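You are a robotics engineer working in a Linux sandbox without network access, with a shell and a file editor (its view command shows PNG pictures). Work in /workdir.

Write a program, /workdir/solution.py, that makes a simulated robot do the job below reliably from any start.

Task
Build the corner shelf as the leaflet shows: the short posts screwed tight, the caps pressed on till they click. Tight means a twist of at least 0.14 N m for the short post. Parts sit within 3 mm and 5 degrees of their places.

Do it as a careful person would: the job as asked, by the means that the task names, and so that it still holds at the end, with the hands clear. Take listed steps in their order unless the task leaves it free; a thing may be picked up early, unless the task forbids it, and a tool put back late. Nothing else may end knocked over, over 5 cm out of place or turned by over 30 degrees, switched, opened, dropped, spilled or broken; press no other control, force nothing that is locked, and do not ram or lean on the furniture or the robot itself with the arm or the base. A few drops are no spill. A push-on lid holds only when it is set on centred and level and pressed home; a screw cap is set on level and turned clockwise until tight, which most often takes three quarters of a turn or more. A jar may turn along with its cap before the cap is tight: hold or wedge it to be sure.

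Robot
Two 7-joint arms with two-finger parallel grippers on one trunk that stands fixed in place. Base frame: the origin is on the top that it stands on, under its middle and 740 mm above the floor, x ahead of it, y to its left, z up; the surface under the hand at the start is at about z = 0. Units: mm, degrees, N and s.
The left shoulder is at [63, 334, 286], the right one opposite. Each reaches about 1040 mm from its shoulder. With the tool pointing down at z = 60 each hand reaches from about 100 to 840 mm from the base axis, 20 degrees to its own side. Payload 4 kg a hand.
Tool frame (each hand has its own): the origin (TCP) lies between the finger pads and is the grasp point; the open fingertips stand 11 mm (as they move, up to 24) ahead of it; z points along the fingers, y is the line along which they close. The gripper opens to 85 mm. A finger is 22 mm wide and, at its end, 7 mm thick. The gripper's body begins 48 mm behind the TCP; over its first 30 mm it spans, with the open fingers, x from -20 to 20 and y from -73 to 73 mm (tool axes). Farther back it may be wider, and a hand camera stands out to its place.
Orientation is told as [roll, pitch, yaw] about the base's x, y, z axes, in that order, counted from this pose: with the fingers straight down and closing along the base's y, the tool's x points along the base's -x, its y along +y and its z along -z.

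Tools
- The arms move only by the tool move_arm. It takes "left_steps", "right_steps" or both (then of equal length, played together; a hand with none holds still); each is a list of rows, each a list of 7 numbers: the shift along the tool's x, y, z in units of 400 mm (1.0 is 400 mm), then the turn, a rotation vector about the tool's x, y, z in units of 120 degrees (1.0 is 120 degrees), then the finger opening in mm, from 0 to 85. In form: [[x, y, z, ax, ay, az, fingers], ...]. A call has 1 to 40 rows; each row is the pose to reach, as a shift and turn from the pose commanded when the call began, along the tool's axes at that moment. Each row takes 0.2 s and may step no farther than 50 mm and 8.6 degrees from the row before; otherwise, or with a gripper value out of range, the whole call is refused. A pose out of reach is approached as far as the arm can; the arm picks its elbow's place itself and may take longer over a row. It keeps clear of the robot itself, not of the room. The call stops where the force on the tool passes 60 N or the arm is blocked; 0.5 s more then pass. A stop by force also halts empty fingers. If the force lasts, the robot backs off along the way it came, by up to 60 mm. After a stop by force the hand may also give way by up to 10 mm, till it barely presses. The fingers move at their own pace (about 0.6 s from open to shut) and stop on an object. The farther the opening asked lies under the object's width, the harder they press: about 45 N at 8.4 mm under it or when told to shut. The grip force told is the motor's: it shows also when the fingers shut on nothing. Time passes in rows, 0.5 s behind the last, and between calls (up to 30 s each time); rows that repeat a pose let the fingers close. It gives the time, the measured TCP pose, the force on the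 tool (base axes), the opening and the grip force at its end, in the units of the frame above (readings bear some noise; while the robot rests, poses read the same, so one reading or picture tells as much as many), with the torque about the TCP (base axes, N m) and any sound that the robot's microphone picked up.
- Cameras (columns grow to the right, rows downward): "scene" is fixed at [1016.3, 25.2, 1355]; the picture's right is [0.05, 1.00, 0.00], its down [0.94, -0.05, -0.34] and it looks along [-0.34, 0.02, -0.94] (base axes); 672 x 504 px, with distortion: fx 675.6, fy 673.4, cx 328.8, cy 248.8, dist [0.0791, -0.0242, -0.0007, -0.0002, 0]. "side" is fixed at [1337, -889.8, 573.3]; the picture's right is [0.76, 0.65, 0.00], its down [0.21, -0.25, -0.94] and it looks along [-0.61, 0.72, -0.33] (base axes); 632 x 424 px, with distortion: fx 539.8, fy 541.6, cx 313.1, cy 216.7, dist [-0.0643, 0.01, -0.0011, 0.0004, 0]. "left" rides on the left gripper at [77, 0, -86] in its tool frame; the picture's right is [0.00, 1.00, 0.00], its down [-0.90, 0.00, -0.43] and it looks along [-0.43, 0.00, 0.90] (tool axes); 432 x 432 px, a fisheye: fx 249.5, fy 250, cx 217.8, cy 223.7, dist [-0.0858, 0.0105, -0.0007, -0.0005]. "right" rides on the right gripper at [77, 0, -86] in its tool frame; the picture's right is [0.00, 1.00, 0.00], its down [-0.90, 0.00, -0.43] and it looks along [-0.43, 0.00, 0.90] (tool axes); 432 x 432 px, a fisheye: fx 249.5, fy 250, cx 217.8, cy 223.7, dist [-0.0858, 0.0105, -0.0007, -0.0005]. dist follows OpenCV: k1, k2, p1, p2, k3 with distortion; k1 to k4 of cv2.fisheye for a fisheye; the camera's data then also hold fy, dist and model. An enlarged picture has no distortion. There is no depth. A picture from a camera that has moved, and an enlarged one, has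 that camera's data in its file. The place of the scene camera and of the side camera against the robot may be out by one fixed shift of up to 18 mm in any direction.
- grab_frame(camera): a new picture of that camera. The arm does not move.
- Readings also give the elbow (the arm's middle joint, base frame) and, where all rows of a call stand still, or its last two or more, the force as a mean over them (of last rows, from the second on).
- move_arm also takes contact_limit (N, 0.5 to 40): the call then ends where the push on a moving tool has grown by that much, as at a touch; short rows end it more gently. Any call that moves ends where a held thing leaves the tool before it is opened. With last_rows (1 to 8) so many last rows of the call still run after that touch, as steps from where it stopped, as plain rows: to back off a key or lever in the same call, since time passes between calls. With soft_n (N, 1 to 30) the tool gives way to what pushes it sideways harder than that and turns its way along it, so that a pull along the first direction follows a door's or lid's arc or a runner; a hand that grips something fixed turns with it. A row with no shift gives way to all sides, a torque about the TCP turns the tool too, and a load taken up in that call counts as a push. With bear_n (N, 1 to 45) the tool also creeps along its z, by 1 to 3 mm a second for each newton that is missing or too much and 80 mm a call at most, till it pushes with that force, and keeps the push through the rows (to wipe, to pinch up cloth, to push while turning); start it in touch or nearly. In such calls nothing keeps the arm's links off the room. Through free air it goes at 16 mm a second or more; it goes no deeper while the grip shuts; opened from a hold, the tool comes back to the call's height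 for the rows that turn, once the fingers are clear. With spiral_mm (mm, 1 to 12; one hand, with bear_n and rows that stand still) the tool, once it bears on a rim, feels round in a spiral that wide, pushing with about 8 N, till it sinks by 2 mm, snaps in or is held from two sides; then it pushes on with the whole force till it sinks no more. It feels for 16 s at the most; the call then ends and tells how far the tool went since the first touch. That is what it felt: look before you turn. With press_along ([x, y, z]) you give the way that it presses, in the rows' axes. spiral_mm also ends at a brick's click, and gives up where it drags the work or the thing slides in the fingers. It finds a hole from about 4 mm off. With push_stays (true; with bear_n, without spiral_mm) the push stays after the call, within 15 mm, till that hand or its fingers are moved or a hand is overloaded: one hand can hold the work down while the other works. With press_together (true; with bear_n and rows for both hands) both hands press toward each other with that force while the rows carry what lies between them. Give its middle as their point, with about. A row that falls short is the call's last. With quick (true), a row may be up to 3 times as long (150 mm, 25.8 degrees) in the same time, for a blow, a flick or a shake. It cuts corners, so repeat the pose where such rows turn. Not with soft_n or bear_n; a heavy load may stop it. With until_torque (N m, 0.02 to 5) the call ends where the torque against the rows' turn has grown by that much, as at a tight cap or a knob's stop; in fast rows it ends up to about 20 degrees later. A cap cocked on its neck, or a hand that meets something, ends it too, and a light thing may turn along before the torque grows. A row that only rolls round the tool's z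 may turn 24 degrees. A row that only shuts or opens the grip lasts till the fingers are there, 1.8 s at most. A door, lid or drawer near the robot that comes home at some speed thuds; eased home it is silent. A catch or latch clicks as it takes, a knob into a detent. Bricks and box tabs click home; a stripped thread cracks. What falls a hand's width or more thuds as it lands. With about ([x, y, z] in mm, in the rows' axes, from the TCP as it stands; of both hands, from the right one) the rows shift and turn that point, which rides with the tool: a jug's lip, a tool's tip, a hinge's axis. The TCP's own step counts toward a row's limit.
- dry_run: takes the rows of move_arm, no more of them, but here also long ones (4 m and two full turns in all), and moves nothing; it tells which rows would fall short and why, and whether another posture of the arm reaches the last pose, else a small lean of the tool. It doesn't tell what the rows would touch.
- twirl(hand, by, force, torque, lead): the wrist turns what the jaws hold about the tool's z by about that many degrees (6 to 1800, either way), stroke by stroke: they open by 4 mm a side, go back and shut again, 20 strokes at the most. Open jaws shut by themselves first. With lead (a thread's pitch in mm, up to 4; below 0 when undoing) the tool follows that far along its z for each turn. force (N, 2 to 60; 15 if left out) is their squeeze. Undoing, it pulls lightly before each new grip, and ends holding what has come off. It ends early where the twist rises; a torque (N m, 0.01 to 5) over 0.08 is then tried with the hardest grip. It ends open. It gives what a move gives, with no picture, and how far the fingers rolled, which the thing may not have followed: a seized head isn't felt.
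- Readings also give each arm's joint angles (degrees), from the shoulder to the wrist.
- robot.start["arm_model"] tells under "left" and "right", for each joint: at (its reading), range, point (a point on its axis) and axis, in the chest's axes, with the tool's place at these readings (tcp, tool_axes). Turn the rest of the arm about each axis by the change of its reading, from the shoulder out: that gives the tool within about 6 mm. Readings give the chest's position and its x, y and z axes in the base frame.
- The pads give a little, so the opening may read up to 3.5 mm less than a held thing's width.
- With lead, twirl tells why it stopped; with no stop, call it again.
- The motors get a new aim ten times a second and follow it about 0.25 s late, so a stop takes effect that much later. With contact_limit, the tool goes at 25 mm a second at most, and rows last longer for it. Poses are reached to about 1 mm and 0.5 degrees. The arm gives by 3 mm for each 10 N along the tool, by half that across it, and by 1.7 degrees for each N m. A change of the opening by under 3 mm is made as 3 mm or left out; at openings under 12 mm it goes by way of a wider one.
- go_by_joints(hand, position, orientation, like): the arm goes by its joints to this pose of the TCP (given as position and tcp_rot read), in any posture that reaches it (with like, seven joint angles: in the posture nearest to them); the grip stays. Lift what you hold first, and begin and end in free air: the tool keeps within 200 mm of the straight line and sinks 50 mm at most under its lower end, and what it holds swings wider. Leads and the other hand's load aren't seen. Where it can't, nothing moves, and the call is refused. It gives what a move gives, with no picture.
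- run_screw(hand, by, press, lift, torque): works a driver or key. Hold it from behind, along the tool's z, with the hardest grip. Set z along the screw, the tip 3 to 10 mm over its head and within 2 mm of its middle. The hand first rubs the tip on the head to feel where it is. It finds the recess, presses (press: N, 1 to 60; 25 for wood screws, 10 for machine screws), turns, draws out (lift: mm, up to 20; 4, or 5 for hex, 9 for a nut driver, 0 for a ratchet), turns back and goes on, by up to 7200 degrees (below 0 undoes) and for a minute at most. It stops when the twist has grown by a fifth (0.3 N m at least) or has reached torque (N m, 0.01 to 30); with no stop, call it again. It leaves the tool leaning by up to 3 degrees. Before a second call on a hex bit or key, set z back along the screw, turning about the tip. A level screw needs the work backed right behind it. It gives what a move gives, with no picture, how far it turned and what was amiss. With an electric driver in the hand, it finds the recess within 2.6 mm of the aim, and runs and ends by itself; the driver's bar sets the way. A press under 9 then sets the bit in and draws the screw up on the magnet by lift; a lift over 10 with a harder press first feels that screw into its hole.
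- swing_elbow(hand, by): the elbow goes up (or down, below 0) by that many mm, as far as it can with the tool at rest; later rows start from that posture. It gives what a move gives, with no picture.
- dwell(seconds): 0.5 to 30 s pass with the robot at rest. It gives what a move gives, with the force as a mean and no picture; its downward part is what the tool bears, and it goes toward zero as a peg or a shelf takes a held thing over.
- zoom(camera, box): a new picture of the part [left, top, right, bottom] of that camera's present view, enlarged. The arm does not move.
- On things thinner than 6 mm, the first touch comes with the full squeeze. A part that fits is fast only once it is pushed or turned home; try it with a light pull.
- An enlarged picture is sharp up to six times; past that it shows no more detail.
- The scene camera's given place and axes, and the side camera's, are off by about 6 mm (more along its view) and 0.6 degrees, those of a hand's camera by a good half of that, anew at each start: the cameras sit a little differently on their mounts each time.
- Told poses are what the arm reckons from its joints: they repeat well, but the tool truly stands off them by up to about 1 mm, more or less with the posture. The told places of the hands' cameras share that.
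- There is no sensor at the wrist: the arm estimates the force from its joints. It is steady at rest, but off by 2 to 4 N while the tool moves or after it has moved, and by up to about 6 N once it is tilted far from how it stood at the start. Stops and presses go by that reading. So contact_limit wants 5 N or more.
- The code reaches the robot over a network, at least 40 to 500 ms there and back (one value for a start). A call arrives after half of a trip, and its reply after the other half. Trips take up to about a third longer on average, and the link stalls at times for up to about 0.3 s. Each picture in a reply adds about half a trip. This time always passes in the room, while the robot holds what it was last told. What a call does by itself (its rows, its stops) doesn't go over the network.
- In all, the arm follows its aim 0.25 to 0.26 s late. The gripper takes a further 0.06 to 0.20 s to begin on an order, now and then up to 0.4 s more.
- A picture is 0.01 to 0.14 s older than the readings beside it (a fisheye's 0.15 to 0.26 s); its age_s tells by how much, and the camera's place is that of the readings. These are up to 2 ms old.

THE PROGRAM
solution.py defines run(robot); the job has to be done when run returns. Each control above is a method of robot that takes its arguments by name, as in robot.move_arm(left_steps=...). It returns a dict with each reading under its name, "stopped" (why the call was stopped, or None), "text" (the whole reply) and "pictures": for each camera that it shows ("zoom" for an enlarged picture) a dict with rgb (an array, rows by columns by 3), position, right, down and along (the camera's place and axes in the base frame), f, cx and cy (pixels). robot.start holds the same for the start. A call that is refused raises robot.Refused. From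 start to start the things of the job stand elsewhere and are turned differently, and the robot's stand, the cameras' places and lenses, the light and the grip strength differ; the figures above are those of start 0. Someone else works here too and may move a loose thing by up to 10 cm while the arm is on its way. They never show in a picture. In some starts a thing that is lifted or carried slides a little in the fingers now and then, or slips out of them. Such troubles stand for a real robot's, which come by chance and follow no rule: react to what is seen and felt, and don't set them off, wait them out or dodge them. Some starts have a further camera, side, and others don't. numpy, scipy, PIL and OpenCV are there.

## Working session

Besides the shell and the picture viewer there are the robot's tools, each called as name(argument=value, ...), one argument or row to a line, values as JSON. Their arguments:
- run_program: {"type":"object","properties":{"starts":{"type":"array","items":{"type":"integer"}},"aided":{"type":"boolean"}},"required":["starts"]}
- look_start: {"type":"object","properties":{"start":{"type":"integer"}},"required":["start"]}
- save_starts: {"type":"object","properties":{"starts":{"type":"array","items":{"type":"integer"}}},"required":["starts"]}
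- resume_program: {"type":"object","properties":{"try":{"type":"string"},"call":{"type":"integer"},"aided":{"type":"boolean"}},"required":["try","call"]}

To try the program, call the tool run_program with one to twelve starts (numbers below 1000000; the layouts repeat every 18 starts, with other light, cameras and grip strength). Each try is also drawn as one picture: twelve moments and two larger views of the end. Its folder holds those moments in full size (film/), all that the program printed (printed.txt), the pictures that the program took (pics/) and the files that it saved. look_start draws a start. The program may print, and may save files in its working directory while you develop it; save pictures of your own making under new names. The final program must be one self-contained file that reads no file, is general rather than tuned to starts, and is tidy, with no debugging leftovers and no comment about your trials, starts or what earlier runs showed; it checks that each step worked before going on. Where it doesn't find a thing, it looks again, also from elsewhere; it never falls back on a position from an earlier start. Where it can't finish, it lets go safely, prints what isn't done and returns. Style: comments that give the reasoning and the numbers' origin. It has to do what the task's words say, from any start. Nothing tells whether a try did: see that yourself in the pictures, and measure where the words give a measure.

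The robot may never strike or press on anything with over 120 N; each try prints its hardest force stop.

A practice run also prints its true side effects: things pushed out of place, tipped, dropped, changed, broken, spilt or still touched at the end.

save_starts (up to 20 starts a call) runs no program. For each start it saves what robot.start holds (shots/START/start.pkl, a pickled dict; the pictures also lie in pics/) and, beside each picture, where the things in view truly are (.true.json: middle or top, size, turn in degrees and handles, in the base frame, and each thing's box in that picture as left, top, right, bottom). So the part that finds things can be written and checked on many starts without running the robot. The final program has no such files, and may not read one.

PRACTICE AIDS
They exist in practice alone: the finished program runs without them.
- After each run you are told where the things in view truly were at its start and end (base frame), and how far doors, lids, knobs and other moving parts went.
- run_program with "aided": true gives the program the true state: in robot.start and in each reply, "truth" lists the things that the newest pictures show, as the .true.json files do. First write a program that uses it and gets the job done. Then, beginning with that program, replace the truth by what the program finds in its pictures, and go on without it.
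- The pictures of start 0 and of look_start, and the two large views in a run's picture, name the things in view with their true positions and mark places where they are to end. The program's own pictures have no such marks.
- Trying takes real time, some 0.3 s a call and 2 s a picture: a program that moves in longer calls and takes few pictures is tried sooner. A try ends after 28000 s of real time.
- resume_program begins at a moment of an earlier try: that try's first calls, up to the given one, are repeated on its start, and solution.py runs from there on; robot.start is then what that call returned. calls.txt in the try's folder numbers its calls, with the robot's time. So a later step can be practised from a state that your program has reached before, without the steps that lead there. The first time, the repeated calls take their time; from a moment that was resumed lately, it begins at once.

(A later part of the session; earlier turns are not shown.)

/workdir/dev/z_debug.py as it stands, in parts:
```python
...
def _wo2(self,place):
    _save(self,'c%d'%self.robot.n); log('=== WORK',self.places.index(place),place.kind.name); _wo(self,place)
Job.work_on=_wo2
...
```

run_program(
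  starts=[0,5,9],
)

```text
start 0: the program ran to its end; ended at 925 s after 528 calls; force stops 0; side effects: cor base on the floor; cor short2 on the floor; cor short3 on the floor; picture: runs/019_start0/film.png
truly, at the start (base frame, mm): holed tier middle [450.0, -190.0, 53.0], turned 90.0 degrees; holed tier middle [450.0, 320.0, 53.0], turned 90.0 degrees; long post middle [600.0, 270.0, 72.0], turned 90.0 degrees; long post middle [600.0, 335.0, 72.0], turned 90.0 degrees; long post middle [600.0, 400.0, 72.0], turned 90.0 degrees; short post middle [465.0, -302.0, 27.0], turned 127.0 degrees; post cap middle [628.0, 197.0, 24.0], turned -46.0 degrees; short post middle [533.0, -339.0, 27.0], turned -96.0 degrees; post cap middle [566.0, 90.0, 24.0], turned 53.0 degrees; short post middle [659.0, -60.0, 27.0], turned 14.0 degrees; post cap middle [474.0, 190.0, 24.0], turned 154.0 degrees; seat cover middle [288.0, 669.0, 58.0], its own corners [[418.0, 786.0, 59.0], [170.0, 791.0, 59.0], [163.0, 559.0, 59.0], [411.0, 554.0, 59.0]], 100% lying open; stool seat board middle [290.0, 670.0, 49.0], turned 180.0 degrees; studded bottom tier middle [450.0, 65.0, 32.0], turned 90.0 degrees
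truly, at the end (base frame, mm): holed tier middle [450.0, -190.0, 53.0], turned 90.0 degrees; holed tier middle [450.0, 320.0, 53.0], turned 90.0 degrees; long post middle [600.0, 270.0, 72.0], turned 90.0 degrees; long post middle [600.0, 335.0, 72.0], turned 90.0 degrees; long post middle [600.0, 400.0, 72.0], turned 90.0 degrees; short post middle [463.0, -304.0, 27.0], turned -143.0 degrees; post cap middle [628.0, 197.0, 24.0], turned -46.0 degrees; short post middle [911.0, -4.0, -670.0], turned 165.0 degrees; post cap middle [566.0, 90.0, 24.0], turned 53.0 degrees; short post middle [935.0, 109.0, -675.0], turned -143.0 degrees; post cap middle [474.0, 190.0, 24.0], turned 154.0 degrees; seat cover middle [288.0, 669.0, 58.0], its own corners [[418.0, 786.0, 59.0], [170.0, 791.0, 59.0], [163.0, 559.0, 59.0], [411.0, 554.0, 59.0]], 100% lying open; stool seat board middle [290.0, 670.0, 49.0], turned 180.0 degrees
truly, parts that move: first panel cam turns from 0 (shut) to 170 (open) degrees: -0 at the start, -0 to -0 on the way, -0 at the end; island right top drawer slides from 0 (shut) to 351 (open) mm: 0 at the start, 0 to 0 on the way, 0 at the end
Not done: short post, short post, holed tier, long post, long post, long post, holed tier, cap, cap, cap. Last trouble: the bottom tier does not lie as it should

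start 5: the program ran to its end; ended at 1984 s after 763 calls; force stops 0; side effects: none; picture: runs/019_start5/film.png
truly, at the start (base frame, mm): holed tier middle [400.0, -240.0, 53.0], turned 90.0 degrees; holed tier middle [400.0, 270.0, 53.0], turned 90.0 degrees; long post middle [550.0, 220.0, 72.0], turned 90.0 degrees; long post middle [550.0, 285.0, 72.0], turned 90.0 degrees; long post middle [550.0, 350.0, 72.0], turned 90.0 degrees; short post middle [631.0, -236.0, 12.0], turned -87.0 degrees; post cap middle [582.0, 101.0, 24.0], turned 149.0 degrees; short post middle [532.0, -206.0, 27.0], turned -31.0 degrees; post cap middle [562.0, -96.0, 24.0], turned -23.0 degrees; short post middle [633.0, -44.0, 12.0], turned 105.0 degrees; post cap middle [488.0, -146.0, 24.0], turned -67.0 degrees; studded bottom tier middle [400.0, 15.0, 32.0], turned 90.0 degrees; corner shelf kit board middle [445.0, 15.0, 20.0], turned 90.0 degrees; corner shelf leaflet middle [160.0, 15.0, 133.0], turned 90.0 degrees
truly, at the end (base frame, mm): holed tier middle [402.0, 16.0, 219.0], turned 92.0 degrees; holed tier middle [401.0, 16.0, 115.0], turned 92.0 degrees; long post middle [341.0, 70.0, 168.0], turned 77.0 degrees; long post middle [459.0, -41.0, 168.0], turned 57.0 degrees; long post middle [344.0, -44.0, 168.0], turned 47.0 degrees; short post middle [340.0, 70.0, 80.0], turned -48.0 degrees; post cap middle [344.0, -44.0, 225.0], turned 164.0 degrees; short post middle [459.0, -41.0, 80.0], turned -103.0 degrees; post cap middle [459.0, -41.0, 225.0], turned 15.0 degrees; short post middle [344.0, -45.0, 80.0], turned 48.0 degrees; post cap middle [341.0, 70.0, 225.0], turned -154.0 degrees; seat cover middle [239.0, 619.0, 58.0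], its own corners [[368.0, 736.0, 59.0], [120.0, 741.0, 59.0], [113.0, 508.0, 59.0], [361.0, 504.0, 59.0]], 100% lying open; stool seat board middle [240.0, 620.0, 49.0], turned 180.0 degrees
truly, parts that move: island right top drawer slides from 0 (shut) to 351 (open) mm: 0 at the start, 0 to 0 on the way, 0 at the end

start 9: the program ran to its end; ended at 755 s after 427 calls; force stops 0; side effects: none; picture: runs/019_start9/film.png
truly, at the start (base frame, mm): holed tier middle [450.0, -190.0, 53.0], turned 90.0 degrees; holed tier middle [450.0, 320.0, 53.0], turned 90.0 degrees; long post middle [600.0, 270.0, 72.0], turned 90.0 degrees; long post middle [600.0, 335.0, 72.0], turned 90.0 degrees; long post middle [600.0, 400.0, 72.0], turned 90.0 degrees; short post middle [608.0, -22.0, 27.0], turned 158.0 degrees; post cap middle [669.0, 65.0, 15.0], turned -46.0 degrees; short post middle [682.0, -272.0, 16.0], turned -65.0 degrees; post cap middle [555.0, 230.0, 24.0], turned 54.0 degrees; short post middle [571.0, -92.0, 27.0], turned 102.0 degrees; post cap middle [645.0, -172.0, 24.0], turned 35.0 degrees; studded bottom tier middle [450.0, 65.0, 32.0], turned 90.0 degrees; corner shelf kit board middle [495.0, 65.0, 20.0], turned 90.0 degrees; corner shelf leaflet middle [172.0, 55.0, 133.0], turned 89.0 degrees
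truly, at the end (base frame, mm): holed tier middle [450.0, -191.0, 53.0], turned 90.0 degrees; holed tier middle [450.0, 319.0, 53.0], turned 90.0 degrees; long post middle [600.0, 270.0, 72.0], turned 90.0 degrees; long post middle [600.0, 335.0, 72.0], turned 90.0 degrees; long post middle [600.0, 400.0, 72.0], turned 90.0 degrees; short post middle [524.0, 34.0, 88.0], turned -35.0 degrees; post cap middle [669.0, 65.0, 15.0], turned -46.0 degrees; short post middle [418.0, -10.0, 88.0], turned -3.0 degrees; post cap middle [555.0, 230.0, 24.0], turned 54.0 degrees; short post middle [568.0, -91.0, 27.0], turned 116.0 degrees; post cap middle [645.0, -172.0, 24.0], turned 35.0 degrees; seat cover middle [289.0, 669.0, 58.0], its own corners [[418.0, 786.0, 59.0], [170.0, 791.0, 59.0], [163.0, 558.0, 59.0], [411.0, 554.0, 59.0]], 100% lying open; stool seat board middle [290.0, 670.0, 49.0], turned 180.0 degrees
Not done: short post, short post, holed tier, long post, long post, long post, holed tier, cap, cap, cap. Last trouble: the bottom tier does not lie as it should
```

```bash
cd /workdir; ls runs | tail -3; for r in $(ls runs | tail -3); do echo $r; grep "TROUBLE\|END\|=== WORK" runs/$r/log.txt | cut -c1-150 | tr '\n' ';' | sed 's/  */ /g; s/=== WORK//g'; echo; done
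```

```text
019_start0
019_start5
019_start9
019_start0
 231/ 214  1 short post; 490/ 595  2 short post; 606/ 753 TROUBLE Mishap('a short post does not go onto its stud') ; 646/ 816 TROUBLE Mishap('the bottom tier does not lie as it should') ; 668/ 838 TROUBLE Mishap('the bottom tier does not lie as it should') ; 691/ 859 TROUBLE Mishap('the bottom tier does not lie as it should') ; 713/ 882 TROUBLE Mishap('the bottom tier does not lie as it should') ; 735/ 904 TROUBLE Mishap('the bottom tier does not lie as it should') ; 757/ 926 TROUBLE Mishap('the bottom tier does not lie as it should') ; 780/ 949 TROUBLE Mishap('the bottom tier does not lie as it should') ; 802/ 971 TROUBLE Mishap('the bottom tier does not lie as it should') ; 825/ 993 TROUBLE Mishap('the bottom tier does not lie as it should') ; 847/1014 TROUBLE Mishap('the bottom tier does not lie as it should') ; 869/1035 TROUBLE Mishap('the bottom tier does not lie as it should') ; 892/1057 TROUBLE Mishap('the bottom tier does not lie as it should') ; 914/1075 TROUBLE Mishap('the bottom tier does not lie as it should') ; 925/1081 END;
019_start5
 205/ 171  1 short post; 442/ 480  2 short post; 678/ 785  3 short post; 972/1151  4 holed tier; 1076/1268  5 long post; 1156/1383  6 long post; 1230/1455  7 long post; 1307/1572  8 holed tier; 1392/1666  9 cap; 1513/1908 TROUBLE Mishap("a cap does not go onto its long post's spigot") ; 1561/1974  9 cap; 1605/2061 TROUBLE Mishap('a cap is no longer where it was') ; 1657/2104  9 cap; 1799/2307  10 cap; 1888/2414  11 cap; 1984/2537 END;
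019_start9
 183/ 163  1 short post; 399/ 515  2 short post; 458/ 594 TROUBLE Mishap('a short post does not go onto its stud') ; 464/ 604 TROUBLE Mishap('the right hand was stopped on its way: stopped in row 11 (right hand): the held thing left the tool; the commanded pose is ; 489/ 628 TROUBLE Mishap('the bottom tier does not lie as it should') ; 512/ 648 TROUBLE Mishap('the bottom tier does not lie as it should') ; 535/ 670 TROUBLE Mishap('the bottom tier does not lie as it should') ; 558/ 691 TROUBLE Mishap('the bottom tier does not lie as it should') ; 582/ 711 TROUBLE Mishap('the bottom tier does not lie as it should') ; 605/ 732 TROUBLE Mishap('the bottom tier does not lie as it should') ; 628/ 752 TROUBLE Mishap('the bottom tier does not lie as it should') ; 652/ 772 TROUBLE Mishap('the bottom tier does not lie as it should') ; 675/ 796 TROUBLE Mishap('the bottom tier does not lie as it should') ; 698/ 819 TROUBLE Mishap('the bottom tier does not lie as it should') ; 721/ 841 TROUBLE Mishap('the bottom tier does not lie as it should') ; 744/ 863 TROUBLE Mishap('the bottom tier does not lie as it should') ; 755/ 870 END;
```

```bash
cd /workdir; ls; ls runs | tail -20; wc -l *.py; cat lg.sh; cat res.sh; cat build.sh
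```

```text
build.sh
dev
lg.sh
mont.py
pics
res.sh
runs
shots
solution.py
start0
tr.py
010_start12
010_start2
010_start3
010_start4
010_start5
010_start6
010_start7
010_start8
010_start9
011_start1
012_start1
013_start1
014_start1
015_start1
016_start1
017_start1
018_start1
019_start0
019_start5
019_start9
   14 mont.py
 1823 solution.py
   11 tr.py
 1848 total
#!/bin/bash
# lg.sh RUN [width]: compact log
grep -v " choose " /workdir/runs/$1*/log.txt | sed 's/stopped in row [0-9]* ([a-z]* hand): //; s/the force on the tool changed by as much as was asked; the.*/touch/; s/^ *\([0-9]*\)\/ *[0-9]* /\1 /; s/  */ /g; s/\[ /[/g' | cut -c1-${2:-200}
#!/bin/bash
# res.sh RUN TAG : build to resume from that state ; res.sh alone builds a fresh run
cd /workdir
if [ -n "$1" ]; then d=$(ls -d /workdir/runs/$1*); sed -i "s#^RESUME=.*#RESUME='$d/state_$2.pkl'#" dev/z_debug.py; grep "STATE $2 " $d/log.txt; else sed -i "s#^RESUME=.*#RESUME=None#" dev/z_debug.py; fi
./build.sh g_job.py h_build.py z_debug.py
#!/bin/bash
cd /workdir/dev; cat b_motion.py c_shapes.py d_vision.py d2_spot.py e_room.py f_eyes.py "$@" > ../solution.py; python3 -m pyflakes ../solution.py 2>/dev/null | head; python3 -c "import ast;ast.parse(open('/workdir/solution.py').read())"
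```

```bash
cd /workdir; cat b_motion.py c_shapes.py
```

```text
cat: b_motion.py: No such file or directory
cat: c_shapes.py: No such file or directory
```

```bash
cd /workdir; cat h_build.py z_debug.py
```

```text
cat: h_build.py: No such file or directory
cat: z_debug.py: No such file or directory
```

```bash
cd /workdir/dev; cat b_motion.py c_shapes.py
```

```text
import contextlib
import copy
import functools
import itertools

import cv2
import numpy as np
from scipy import ndimage
from scipy.spatial.transform import Rotation

X, Y, Z = np.eye(3)
DOWN = np.diag([-1.0, 1.0, -1.0])      # tool axes at roll = pitch = yaw = 0
WRIST, REACH = 310.0, 715.0            # TCP to wrist centre, and shoulder to wrist centre at most


def vec(*numbers):
    return np.array(numbers, float)


def unit(v):
    return v / np.linalg.norm(v, axis=-1, keepdims=True)


def norm(v):
    return float(np.linalg.norm(v))


def turn(rotvec_degrees):
    """Rotation matrix of a rotation vector given in degrees."""
    return cv2.Rodrigues(np.radians(np.asarray(rotvec_degrees, float)))[0]


def rotvec(R):
    return Rotation.from_matrix(R).as_rotvec(degrees=True)


def angle(a, b):
    return float(np.degrees(np.arccos(np.clip(unit(a) @ unit(b), -1, 1))))


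def swing(a, b):
    """The smallest rotation that takes direction a to direction b."""
    axis = np.cross(a, b)
    if norm(axis) < 1e-9:
        axis = np.cross(a, X if abs(a[0]) < 0.9 else Y)
    return turn(unit(axis) * angle(a, b))


def heading(degrees):
    return vec(np.cos(np.radians(degrees)), np.sin(np.radians(degrees)), 0)


def bearing(v):
    return float(np.degrees(np.arctan2(v[1], v[0])))


def wrap(degrees):
    return (degrees + 180) % 360 - 180


def down(camera_side, lean=0.0):
    """Tool pointing down, its camera towards the given heading, leaning that way by `lean`."""
    return turn(Z * (camera_side + 180)) @ DOWN @ turn(-Y * lean)


class Pose:
    def __init__(self, p=(0, 0, 0), R=np.eye(3)):
        self.p, self.R = np.array(p, float), np.array(R, float)

    def __matmul__(self, other):
        return Pose(self.p + self.R @ other.p, self.R @ other.R)

    def __call__(self, points):
        return np.asarray(points, float) @ self.R.T + self.p

    def __add__(self, shift):
        return Pose(self.p + shift, self.R)

    def inv(self):
        return Pose(-self.R.T @ self.p, self.R.T)

    def nudged(self, d):
        """Shifted by d[:3] (mm) and turned by d[3:] (degrees), both in its own axes."""
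        return self @ Pose(d[:3], turn(d[3:]))

    def towards(self, other, share):
        return Pose(self.p + share * (other.p - self.p),
                    self.R @ turn(share * rotvec(self.R.T @ other.R)))

    @property
    def axis(self):
        return self.R[:, 2]


def eased(length):
    """Shares of a way that is `length` rows long, slow at both ends so that nothing held is jolted."""
    pace = np.ones(int(length) + 2 if length > 1 else 1)
    pace[[0, -1]] = 0.5
    return np.cumsum(pace) / pace.sum()


def line(a, b, step=40.0):
    """Rows from pose a to pose b; a row may step 50 mm and 8.6 degrees."""
    return [a.towards(b, share) for share in eased(max(norm(b.p - a.p) / step, norm(rotvec(a.R.T @ b.R)) / 8))]


def glides(a, b):
    """Rows from a to b with the tool kept pointing downwards, turning either way round."""
    leans = [rotvec(swing(-Z, pose.axis)) for pose in (a, b)]
    first, last = (bearing(turn(-lean) @ pose.R[:, 0]) for lean, pose in zip(leans, (a, b)))
    short = wrap(last - first)
    for spin in (short, short - np.copysign(360, short)):
        length = max(norm(b.p - a.p) / 40, (abs(spin) + norm(leans[1] - leans[0])) / 8)
        yield [Pose(a.p + share * (b.p - a.p), turn(leans[0] + share * (leans[1] - leans[0])) @ down(first + share * spin))
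               for share in eased(length)]


class Chain:
    """Kinematics of one arm, from the model that the robot tells."""

    def __init__(self, model, chest):
        self.at = np.array(model["at"])
        self.low, self.high = np.array(model["range"]).T
        self.points = chest(model["point"])
        self.axes = unit(np.array(model["axis"]) @ chest.R.T)
        self.tool = chest @ Pose(model["tcp"], Rotation.from_matrix(np.array(model["tool_axes"]).T).as_matrix())

    def forward(self, q):
        T, points, axes = Pose(), [], []
        for point, axis, change in zip(self.points, self.axes, q - self.at):
            points.append(T(point))
            axes.append(T.R @ axis)
            R = turn(axis * change)
            T = T @ Pose(point - R @ point, R)
        return T @ self.tool, np.array(points), np.array(axes)

    def solve(self, goal, q, free=(0, 1, 3, 4, 5, 6)):
        """Damped Newton steps on the free joints; None if they do not converge."""
        q, free = np.array(q, float), list(free)
        for _ in range(40):
            tool, points, axes = self.forward(q)
            miss = np.r_[(goal.p - tool.p) / 300, cv2.Rodrigues(goal.R @ tool.R.T)[0].ravel()]
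            if norm(miss) < 2e-3:
                return q
            J = np.hstack([np.cross(axes, tool.p - points) / 300, axes]).T[:, free]
            step = J.T @ np.linalg.solve(J @ J.T + 1e-3 * np.eye(6), miss)
            q[free] += np.degrees(step * min(1, 0.6 / norm(step)))
        return None

    def margin(self, q):
        return float(np.minimum(q - self.low, self.high - q).min())

    def follows(self, poses, q):
        """Whether the joints stay in range along these poses."""
        for pose in poses:
            q = self.solve(pose, q)
            if q is None or self.margin(q) < 2:
                return False
        return True

    def postures(self, goal):
        """Elbow-up postures for a tool pose, the most upright elbow first."""
        wrist = goal.p - WRIST * goal.axis - self.points[0]
        for swivel in (0, 25, -25, 50, -50):
            q = vec(bearing(wrist) * np.sign(self.axes[0][2]), 35, swivel, 80, 0, 65, 0)
            tool, _, axes = self.forward(q)
            twist = rotvec(goal.R @ (swing(tool.axis, goal.axis) @ tool.R).T)
            q[6] = twist @ goal.axis * np.sign(axes[6] @ tool.axis)
            q = self.solve(goal, q)
            if q is not None:
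                yield wrap(q)


class Hand:
    """One arm. It remembers the commanded pose, because rows count from that."""

    def __init__(self, robot, name):
        self.robot, self.name, self.reply = robot, name, robot.start
        self.side = 1 if name == "left" else -1
        chest = Pose(self.reply["chest position"], np.array(self.reply["chest axes"]).T)
        self.chain = Chain(self.reply["arm_model"][name], chest)
        self.aim, self.opening = self.pose, 85.0
        self.camera = None
        self.plan, self.carried = None, None       # what it is carrying where, and that part's pose in the tool frame
        self.sounds = ""

    def reading(self, what):
        return np.array(self.reply[f"{self.name}_{what}"], float)

    @property
    def pose(self):
        return Pose(self.reading("position"),
                    Rotation.from_euler("xyz", self.reading("tcp_rot"), degrees=True).as_matrix() @ DOWN)

    @property
    def width(self):
        return float(self.reading("grip_width"))

    @property
    def held(self):
        return self.plan and self.plan.part

    @property
    def joints(self):
        return self.reading("joint angles")

    def wrist(self, pose):
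        """From the shoulder to the wrist's centre."""
        return pose.p - WRIST * pose.axis - self.chain.points[1]

    def posture(self, pose):
        """Joint angles for a pose, clear of the limits, of a straight wrist and of the other arm."""
        wrist = self.wrist(pose)
        if norm(wrist) > REACH or wrist[1] * self.side < -500:
            return None
        return next((q for q in self.chain.postures(pose) if self.chain.margin(q) > 10 and q[5] > 15), None)

    def drawn_in(self, pose):
        """The pose, moved level towards the shoulder if it is out of reach."""
        wrist = self.wrist(pose)
        spare = np.sqrt(max(REACH ** 2 - wrist[2] ** 2, 0)) / norm(wrist[:2])
        return pose + vec(*wrist[:2], 0) * min(spare - 1, 0)

    def rows(self, poses):
        back = self.aim.inv()
        return [[float(v) for v in (*(r.p / 400), *(rotvec(r.R) / 120), self.opening)]
                for r in (back @ pose for pose in poses)]

    def play(self, poses, **options):
        """Runs rows through the poses; False if that ended early or elsewhere."""
        while poses:
            # A call takes 40 rows, and a row's rotation vector must stay short of half a turn.
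            count = len(list(itertools.takewhile(lambda pose: norm(rotvec(self.aim.R.T @ pose.R)) < 170, poses[:40])))
            self.reply = self.robot.move_arm(**{f"{self.name}_steps": self.rows(poses[:count])}, **options)
            self.sounds += str(self.reply.get("heard", ""))
            self.aim, poses = poses[count - 1], poses[count:]
            # Poses are reached to about 1 mm. More means that the robot's own aim has moved: by a stop or a press.
            miss = self.aim.inv() @ self.pose
            if self.reply["stopped"] or norm(miss.p) > 3.5 or norm(rotvec(miss.R)) > 2.5:
                self.aim = self.pose
                return False
        return True

    def move(self, *goals, step=40.0, **options):
        return self.play([pose for a, b in zip((self.aim, *goals), goals) for pose in line(a, b, step)], **options)

    def settle(self, goal):
        """Goes to a pose and makes up for the millimetre by which the arm falls short of its aim."""
        self.move(goal, step=10)
        for _ in range(2):
            miss = self.pose.inv() @ goal
            if norm(miss.p) > 0.4:
                self.move(self.aim @ miss)

    def feel(self, shift, limit=5.0):
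        """Creeps along until the tool meets something; tells whether it did."""
        return not self.move(self.aim + shift, step=1.5, contact_limit=limit)

    def bear(self, force, **options):
        """Presses straight down for a second, however the tool leans."""
        self.play([self.aim] * 5, bear_n=force, press_along=(-self.aim.R[2]).tolist(), **options)

    def withdraw(self, shift):
        """Backs off. A press leaves the aim up to 35 mm deeper than the tool, so this may take two goes."""
        goal = self.pose + shift
        if not self.move(goal, step=15):
            self.move(goal, step=15)

    def twirl(self, by, torque):
        """Screws on; True once the twist has risen to the torque. The studs have a pitch of 1.25 mm."""
        self.reply = self.robot.twirl(hand=self.name, by=by, force=20, torque=torque, lead=1.25)
        self.aim, self.opening = self.pose, self.width
        return "torque asked" in (self.reply["stopped"] or "")

    def grip(self, opening):
        self.opening = float(opening)
        self.play([self.aim])

    def rest(self, seconds=0.5):
        self.reply = self.robot.dwell(seconds=seconds)

    def jump(self, goal):
        """Goes by the joints, which also brings the elbow back up."""
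        rpy, posture = Rotation.from_matrix(goal.R @ DOWN).as_euler("xyz", degrees=True), self.posture(goal)
        like = {} if posture is None else {"like": posture.tolist()}
        self.reply = self.robot.go_by_joints(hand=self.name, position=goal.p.tolist(), orientation=rpy.tolist(), **like)
        self.aim = self.pose if self.reply["stopped"] else goal


# ---------------------------------------------------------------------------------------------
# Shapes. Sizes (mm) are measured on the kit's parts with the hand cameras.
# ---------------------------------------------------------------------------------------------

TIER_RADIUS, PLATE, LIP_TOP, LIP_THICK, LIP_LONG = 170.0, 9.0, 25.0, 5.0, 167.0
SEATS = np.array([[26.0, 26.0, PLATE], [141.0, 26.0, PLATE], [26.0, 141.0, PLATE]])   # holes or studs
HOLE_RADIUS, STUD_HEIGHT = 6.8, 11.0
BOARD_TOP, TABLE_TOP = -8.0, -23.0     # heights from the bottom tier's underside: it has feet
BOARD = np.array([[-30.0, -315.0], [290.0, 485.0]])     # the kit board, from the same corner


def ring(radius, z, count=24, centre=(0, 0), span=None):
    a = np.radians(np.linspace(0, span or 360, count, endpoint=span is not None))
    return np.c_[centre[0] + radius * np.cos(a), centre[1] + radius * np.sin(a), np.full(count, z)]


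def lathe(profile, centre=(0, 0)):
    return np.vstack([ring(radius, z, centre=centre) for z, radius in profile])


def corners(low, high):
    return np.array(list(itertools.product(*zip(low, high))), float)


def extruded(plan, z, bottom, top):
    """Signed distance to a prism, from the signed distance to its ground plan."""
    upright = np.maximum(bottom - z, z - top)
    return np.hypot(np.maximum(plan, 0), np.maximum(upright, 0)) + np.minimum(np.maximum(plan, upright), 0)


def to_box(points, low, high):
    out = np.maximum(np.subtract(low, points), points - high)
    return np.linalg.norm(np.maximum(out, 0), axis=1) + np.minimum(out.max(axis=1), 0)


def to_cylinder(points, radius, bottom, top, centre=(0, 0)):
    return extruded(np.hypot(*(points[:, :2] - centre).T) - radius, points[:, 2], bottom, top)


def box_skin(low, high, spacing):
    """Points on the faces of a box."""
    ticks = [np.linspace(a, b, int(np.ceil((b - a) / spacing)) + 1) for a, b in zip(low, high)]
    grid = np.stack(np.meshgrid(*ticks), -1).reshape(-1, 3)
    return grid[to_box(grid, low, high) > -1e-6]


class Round:
    """A turned part: origin in the middle of its foot, z along its axis."""

    def __init__(self, name, tone, *profiles, faces=()):
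        self.name, self.tone, self.profiles, self.faces = name, tone, profiles, faces
        self.pieces = [lathe(profile) for profile in profiles]
        self.radius = max(radius for _, radius in profiles[0])
        self.width = 2 * self.radius
        self.body, self.height = profiles[0][-1][0], profiles[-1][-1][0]
        self.middle = Z * self.height / 2
        self.size = float(np.hypot(self.height / 2, self.radius))
        self.skin = np.vstack([ring(np.interp(z, *np.array(profile).T), z, 12) for profile in profiles
                               for z in np.linspace(profile[0][0], profile[-1][0], 2 + int((profile[-1][0] - profile[0][0]) / 6))])

    def distance(self, points):
        return np.min([to_cylinder(points, max(r for _, r in profile), profile[0][0], profile[-1][0])
                       for profile in self.profiles], axis=0)

    def edges(self, eye, project):
        found = [(*outline(self.pieces, project, 1.5), self.tone)]
        for z, radius, facing, tone in self.faces:
            if unit(eye - Z * z)[2] * facing > 0.3:
                found.append((*outline([ring(radius, z)], project, 1.5), tone))
        return found


class Tier:
    """A quarter disc with a lip on both straight sides: origin under its square corner."""
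    lips = [((0, 0, PLATE), (LIP_LONG, LIP_THICK, LIP_TOP)), ((0, 0, PLATE), (LIP_THICK, LIP_LONG, LIP_TOP))]
    middle, size, width = vec(72, 72, PLATE), 125.0, LIP_THICK

    def __init__(self, name, studded):
        self.name, self.studded = name, studded
        plate = [np.vstack([ring(TIER_RADIUS, z, 40, span=90), Z * z]) for z in (0, PLATE)]
        self.pieces = [np.vstack(plate)] + [corners(*lip) for lip in self.lips]
        grid = box_skin((0, 0, 0), (TIER_RADIUS, TIER_RADIUS, PLATE), 12)
        self.skin = np.vstack(plate + [grid[np.hypot(*grid.T[:2]) < TIER_RADIUS]] + [box_skin(*lip, 12) for lip in self.lips])

    def distance(self, points):
        x, y, z = points.T
        plan = np.maximum(np.hypot(np.maximum(x, 0), np.maximum(y, 0)) - TIER_RADIUS, -np.minimum(x, y))
        found = [extruded(plan, z, 0, PLATE)] + [to_box(points, *lip) for lip in self.lips]
        if self.studded:
            found += [to_cylinder(points, 4, 0, PLATE + STUD_HEIGHT, seat[:2]) for seat in SEATS]
        return np.min(found, axis=0)

    def edges(self, eye, project):
        found = [(*outline(self.pieces, project, 5), "wood")]
        for seat in SEATS:
            if self.studded:
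                stud = lathe([(PLATE, 4), (PLATE + STUD_HEIGHT - 2, 4), (PLATE + STUD_HEIGHT, 2.8)], seat)
                points, normals = outline([stud], project, 1.2)
                found.append((points, -normals, "wood"))
                continue
            # What one sees through a hole is bounded by its upper and its lower rim in turn.
            rims = [ring(HOLE_RADIUS, z, centre=seat) for z in (0, PLATE)]
            for rim, other in (rims, rims[::-1]):
                points, normals = outline([rim], project, 1.2)
                seen = within(project(other[hull(project(other))]), project(points))
                found.append((points[seen], -normals[seen], "wood"))
        return found


BOTTOM, HOLED = Tier("bottom tier", True), Tier("holed tier", False)
SHORT = Round("short post", "dark", [(0, 11.6), (70, 11.6)], [(70, 5.8), (92, 5.8), (95, 3.8)])
LONG = Round("long post", "pale", [(0, 11.9), (95, 11.9)], [(95, 5.8), (110, 5.8), (113, 3.8)])
# A cap shows its flat top as a crease in the cone round it, or else the shade in its socket.
CAP = Round("cap", "dark", [(0, 13), (13.7, 13), (18, 8)], faces=[(18, 8, 1, "crease"), (0, 6.3, -1, "shade")])
# What each round part goes onto, as far as it stands out of the tier.
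PEGS = {SHORT: Round("stud", "peg", [(0, 4), (9, 4), (STUD_HEIGHT, 2.8)]),
        LONG: Round("short post's spigot", "peg", [(0, 5.8), (13, 5.8), (16, 3.8)]),
        CAP: Round("long post's spigot", "peg", [(0, 5.8), (6, 5.8), (9, 3.8)])}
# How high each comes to rest on its peg before it is screwed or pressed home.
PROUD = {SHORT: 5.5, LONG: 0.5, CAP: 2.5}


class Block:
    """A box-shaped piece of the furniture."""

    def __init__(self, low, high):
        self.low, self.high = vec(*low), vec(*high)
        self.middle, self.size = (self.low + self.high) / 2, norm(self.high - self.low) / 2

    def distance(self, points):
        return to_box(points, self.low, self.high)


class Part:
    def __init__(self, kind, pose):
        self.kind, self.pose, self.built = kind, pose, False

    @property
    def middle(self):
        return self.pose(self.kind.middle)

    @property
    def tilt(self):
        return angle(self.pose.axis, Z)


def fingertip(opening):
    """How far the tips stand ahead of the TCP: 11 mm when open, then on an arc of 57.5 mm."""
    return float(np.sqrt(57.5 ** 2 - (opening / 2 - 5.7) ** 2) - 33)


def gripper_boxes(opening):
    """Boxes that enclose the hand in its tool frame, each with a fitting spacing of test points."""
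    half, tip = opening / 2, fingertip(opening)
    finger = [((-11, half, tip - 38), (11, half + 7.5, tip), 3.5),          # pad
              ((-8, half + 7, tip - 38), (8, half + 13.5, tip - 7), 4),     # its carrier
              ((-15, half, tip - 58), (15, half + 33, tip - 37), 7),        # joint behind it
              ((-20, 12, -60), (20, half + 16, tip - 50), 8),               # inner link
              ((-15, half + 16, -64), (15, half + 44, tip - 54), 9),        # outer link
              ((-15, 30, -92), (15, 70, -58), 10)]                          # knuckle
    mirrored = [((lo[0], -hi[1], lo[2]), (hi[0], -lo[1], hi[2]), step) for lo, hi, step in finger]
    return finger + mirrored + [((-20, -38, -85), (20, 38, -48), 10),       # palm
                                ((-62, -42, -150), (42, 42, -80), 15),      # body with its plug
                                ((42, -22, -125), (100, 22, -74), 12),      # camera
                                ((-48, -48, -355), (48, 48, -150), 24),     # wrist
                                ((48, -48, -185), (85, 48, -150), 18)]      # the wrist's own housing


@functools.lru_cache(maxsize=None)
def gripper_skin(opening):
    return np.vstack([box_skin(*box) for box in gripper_boxes(opening)])
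```

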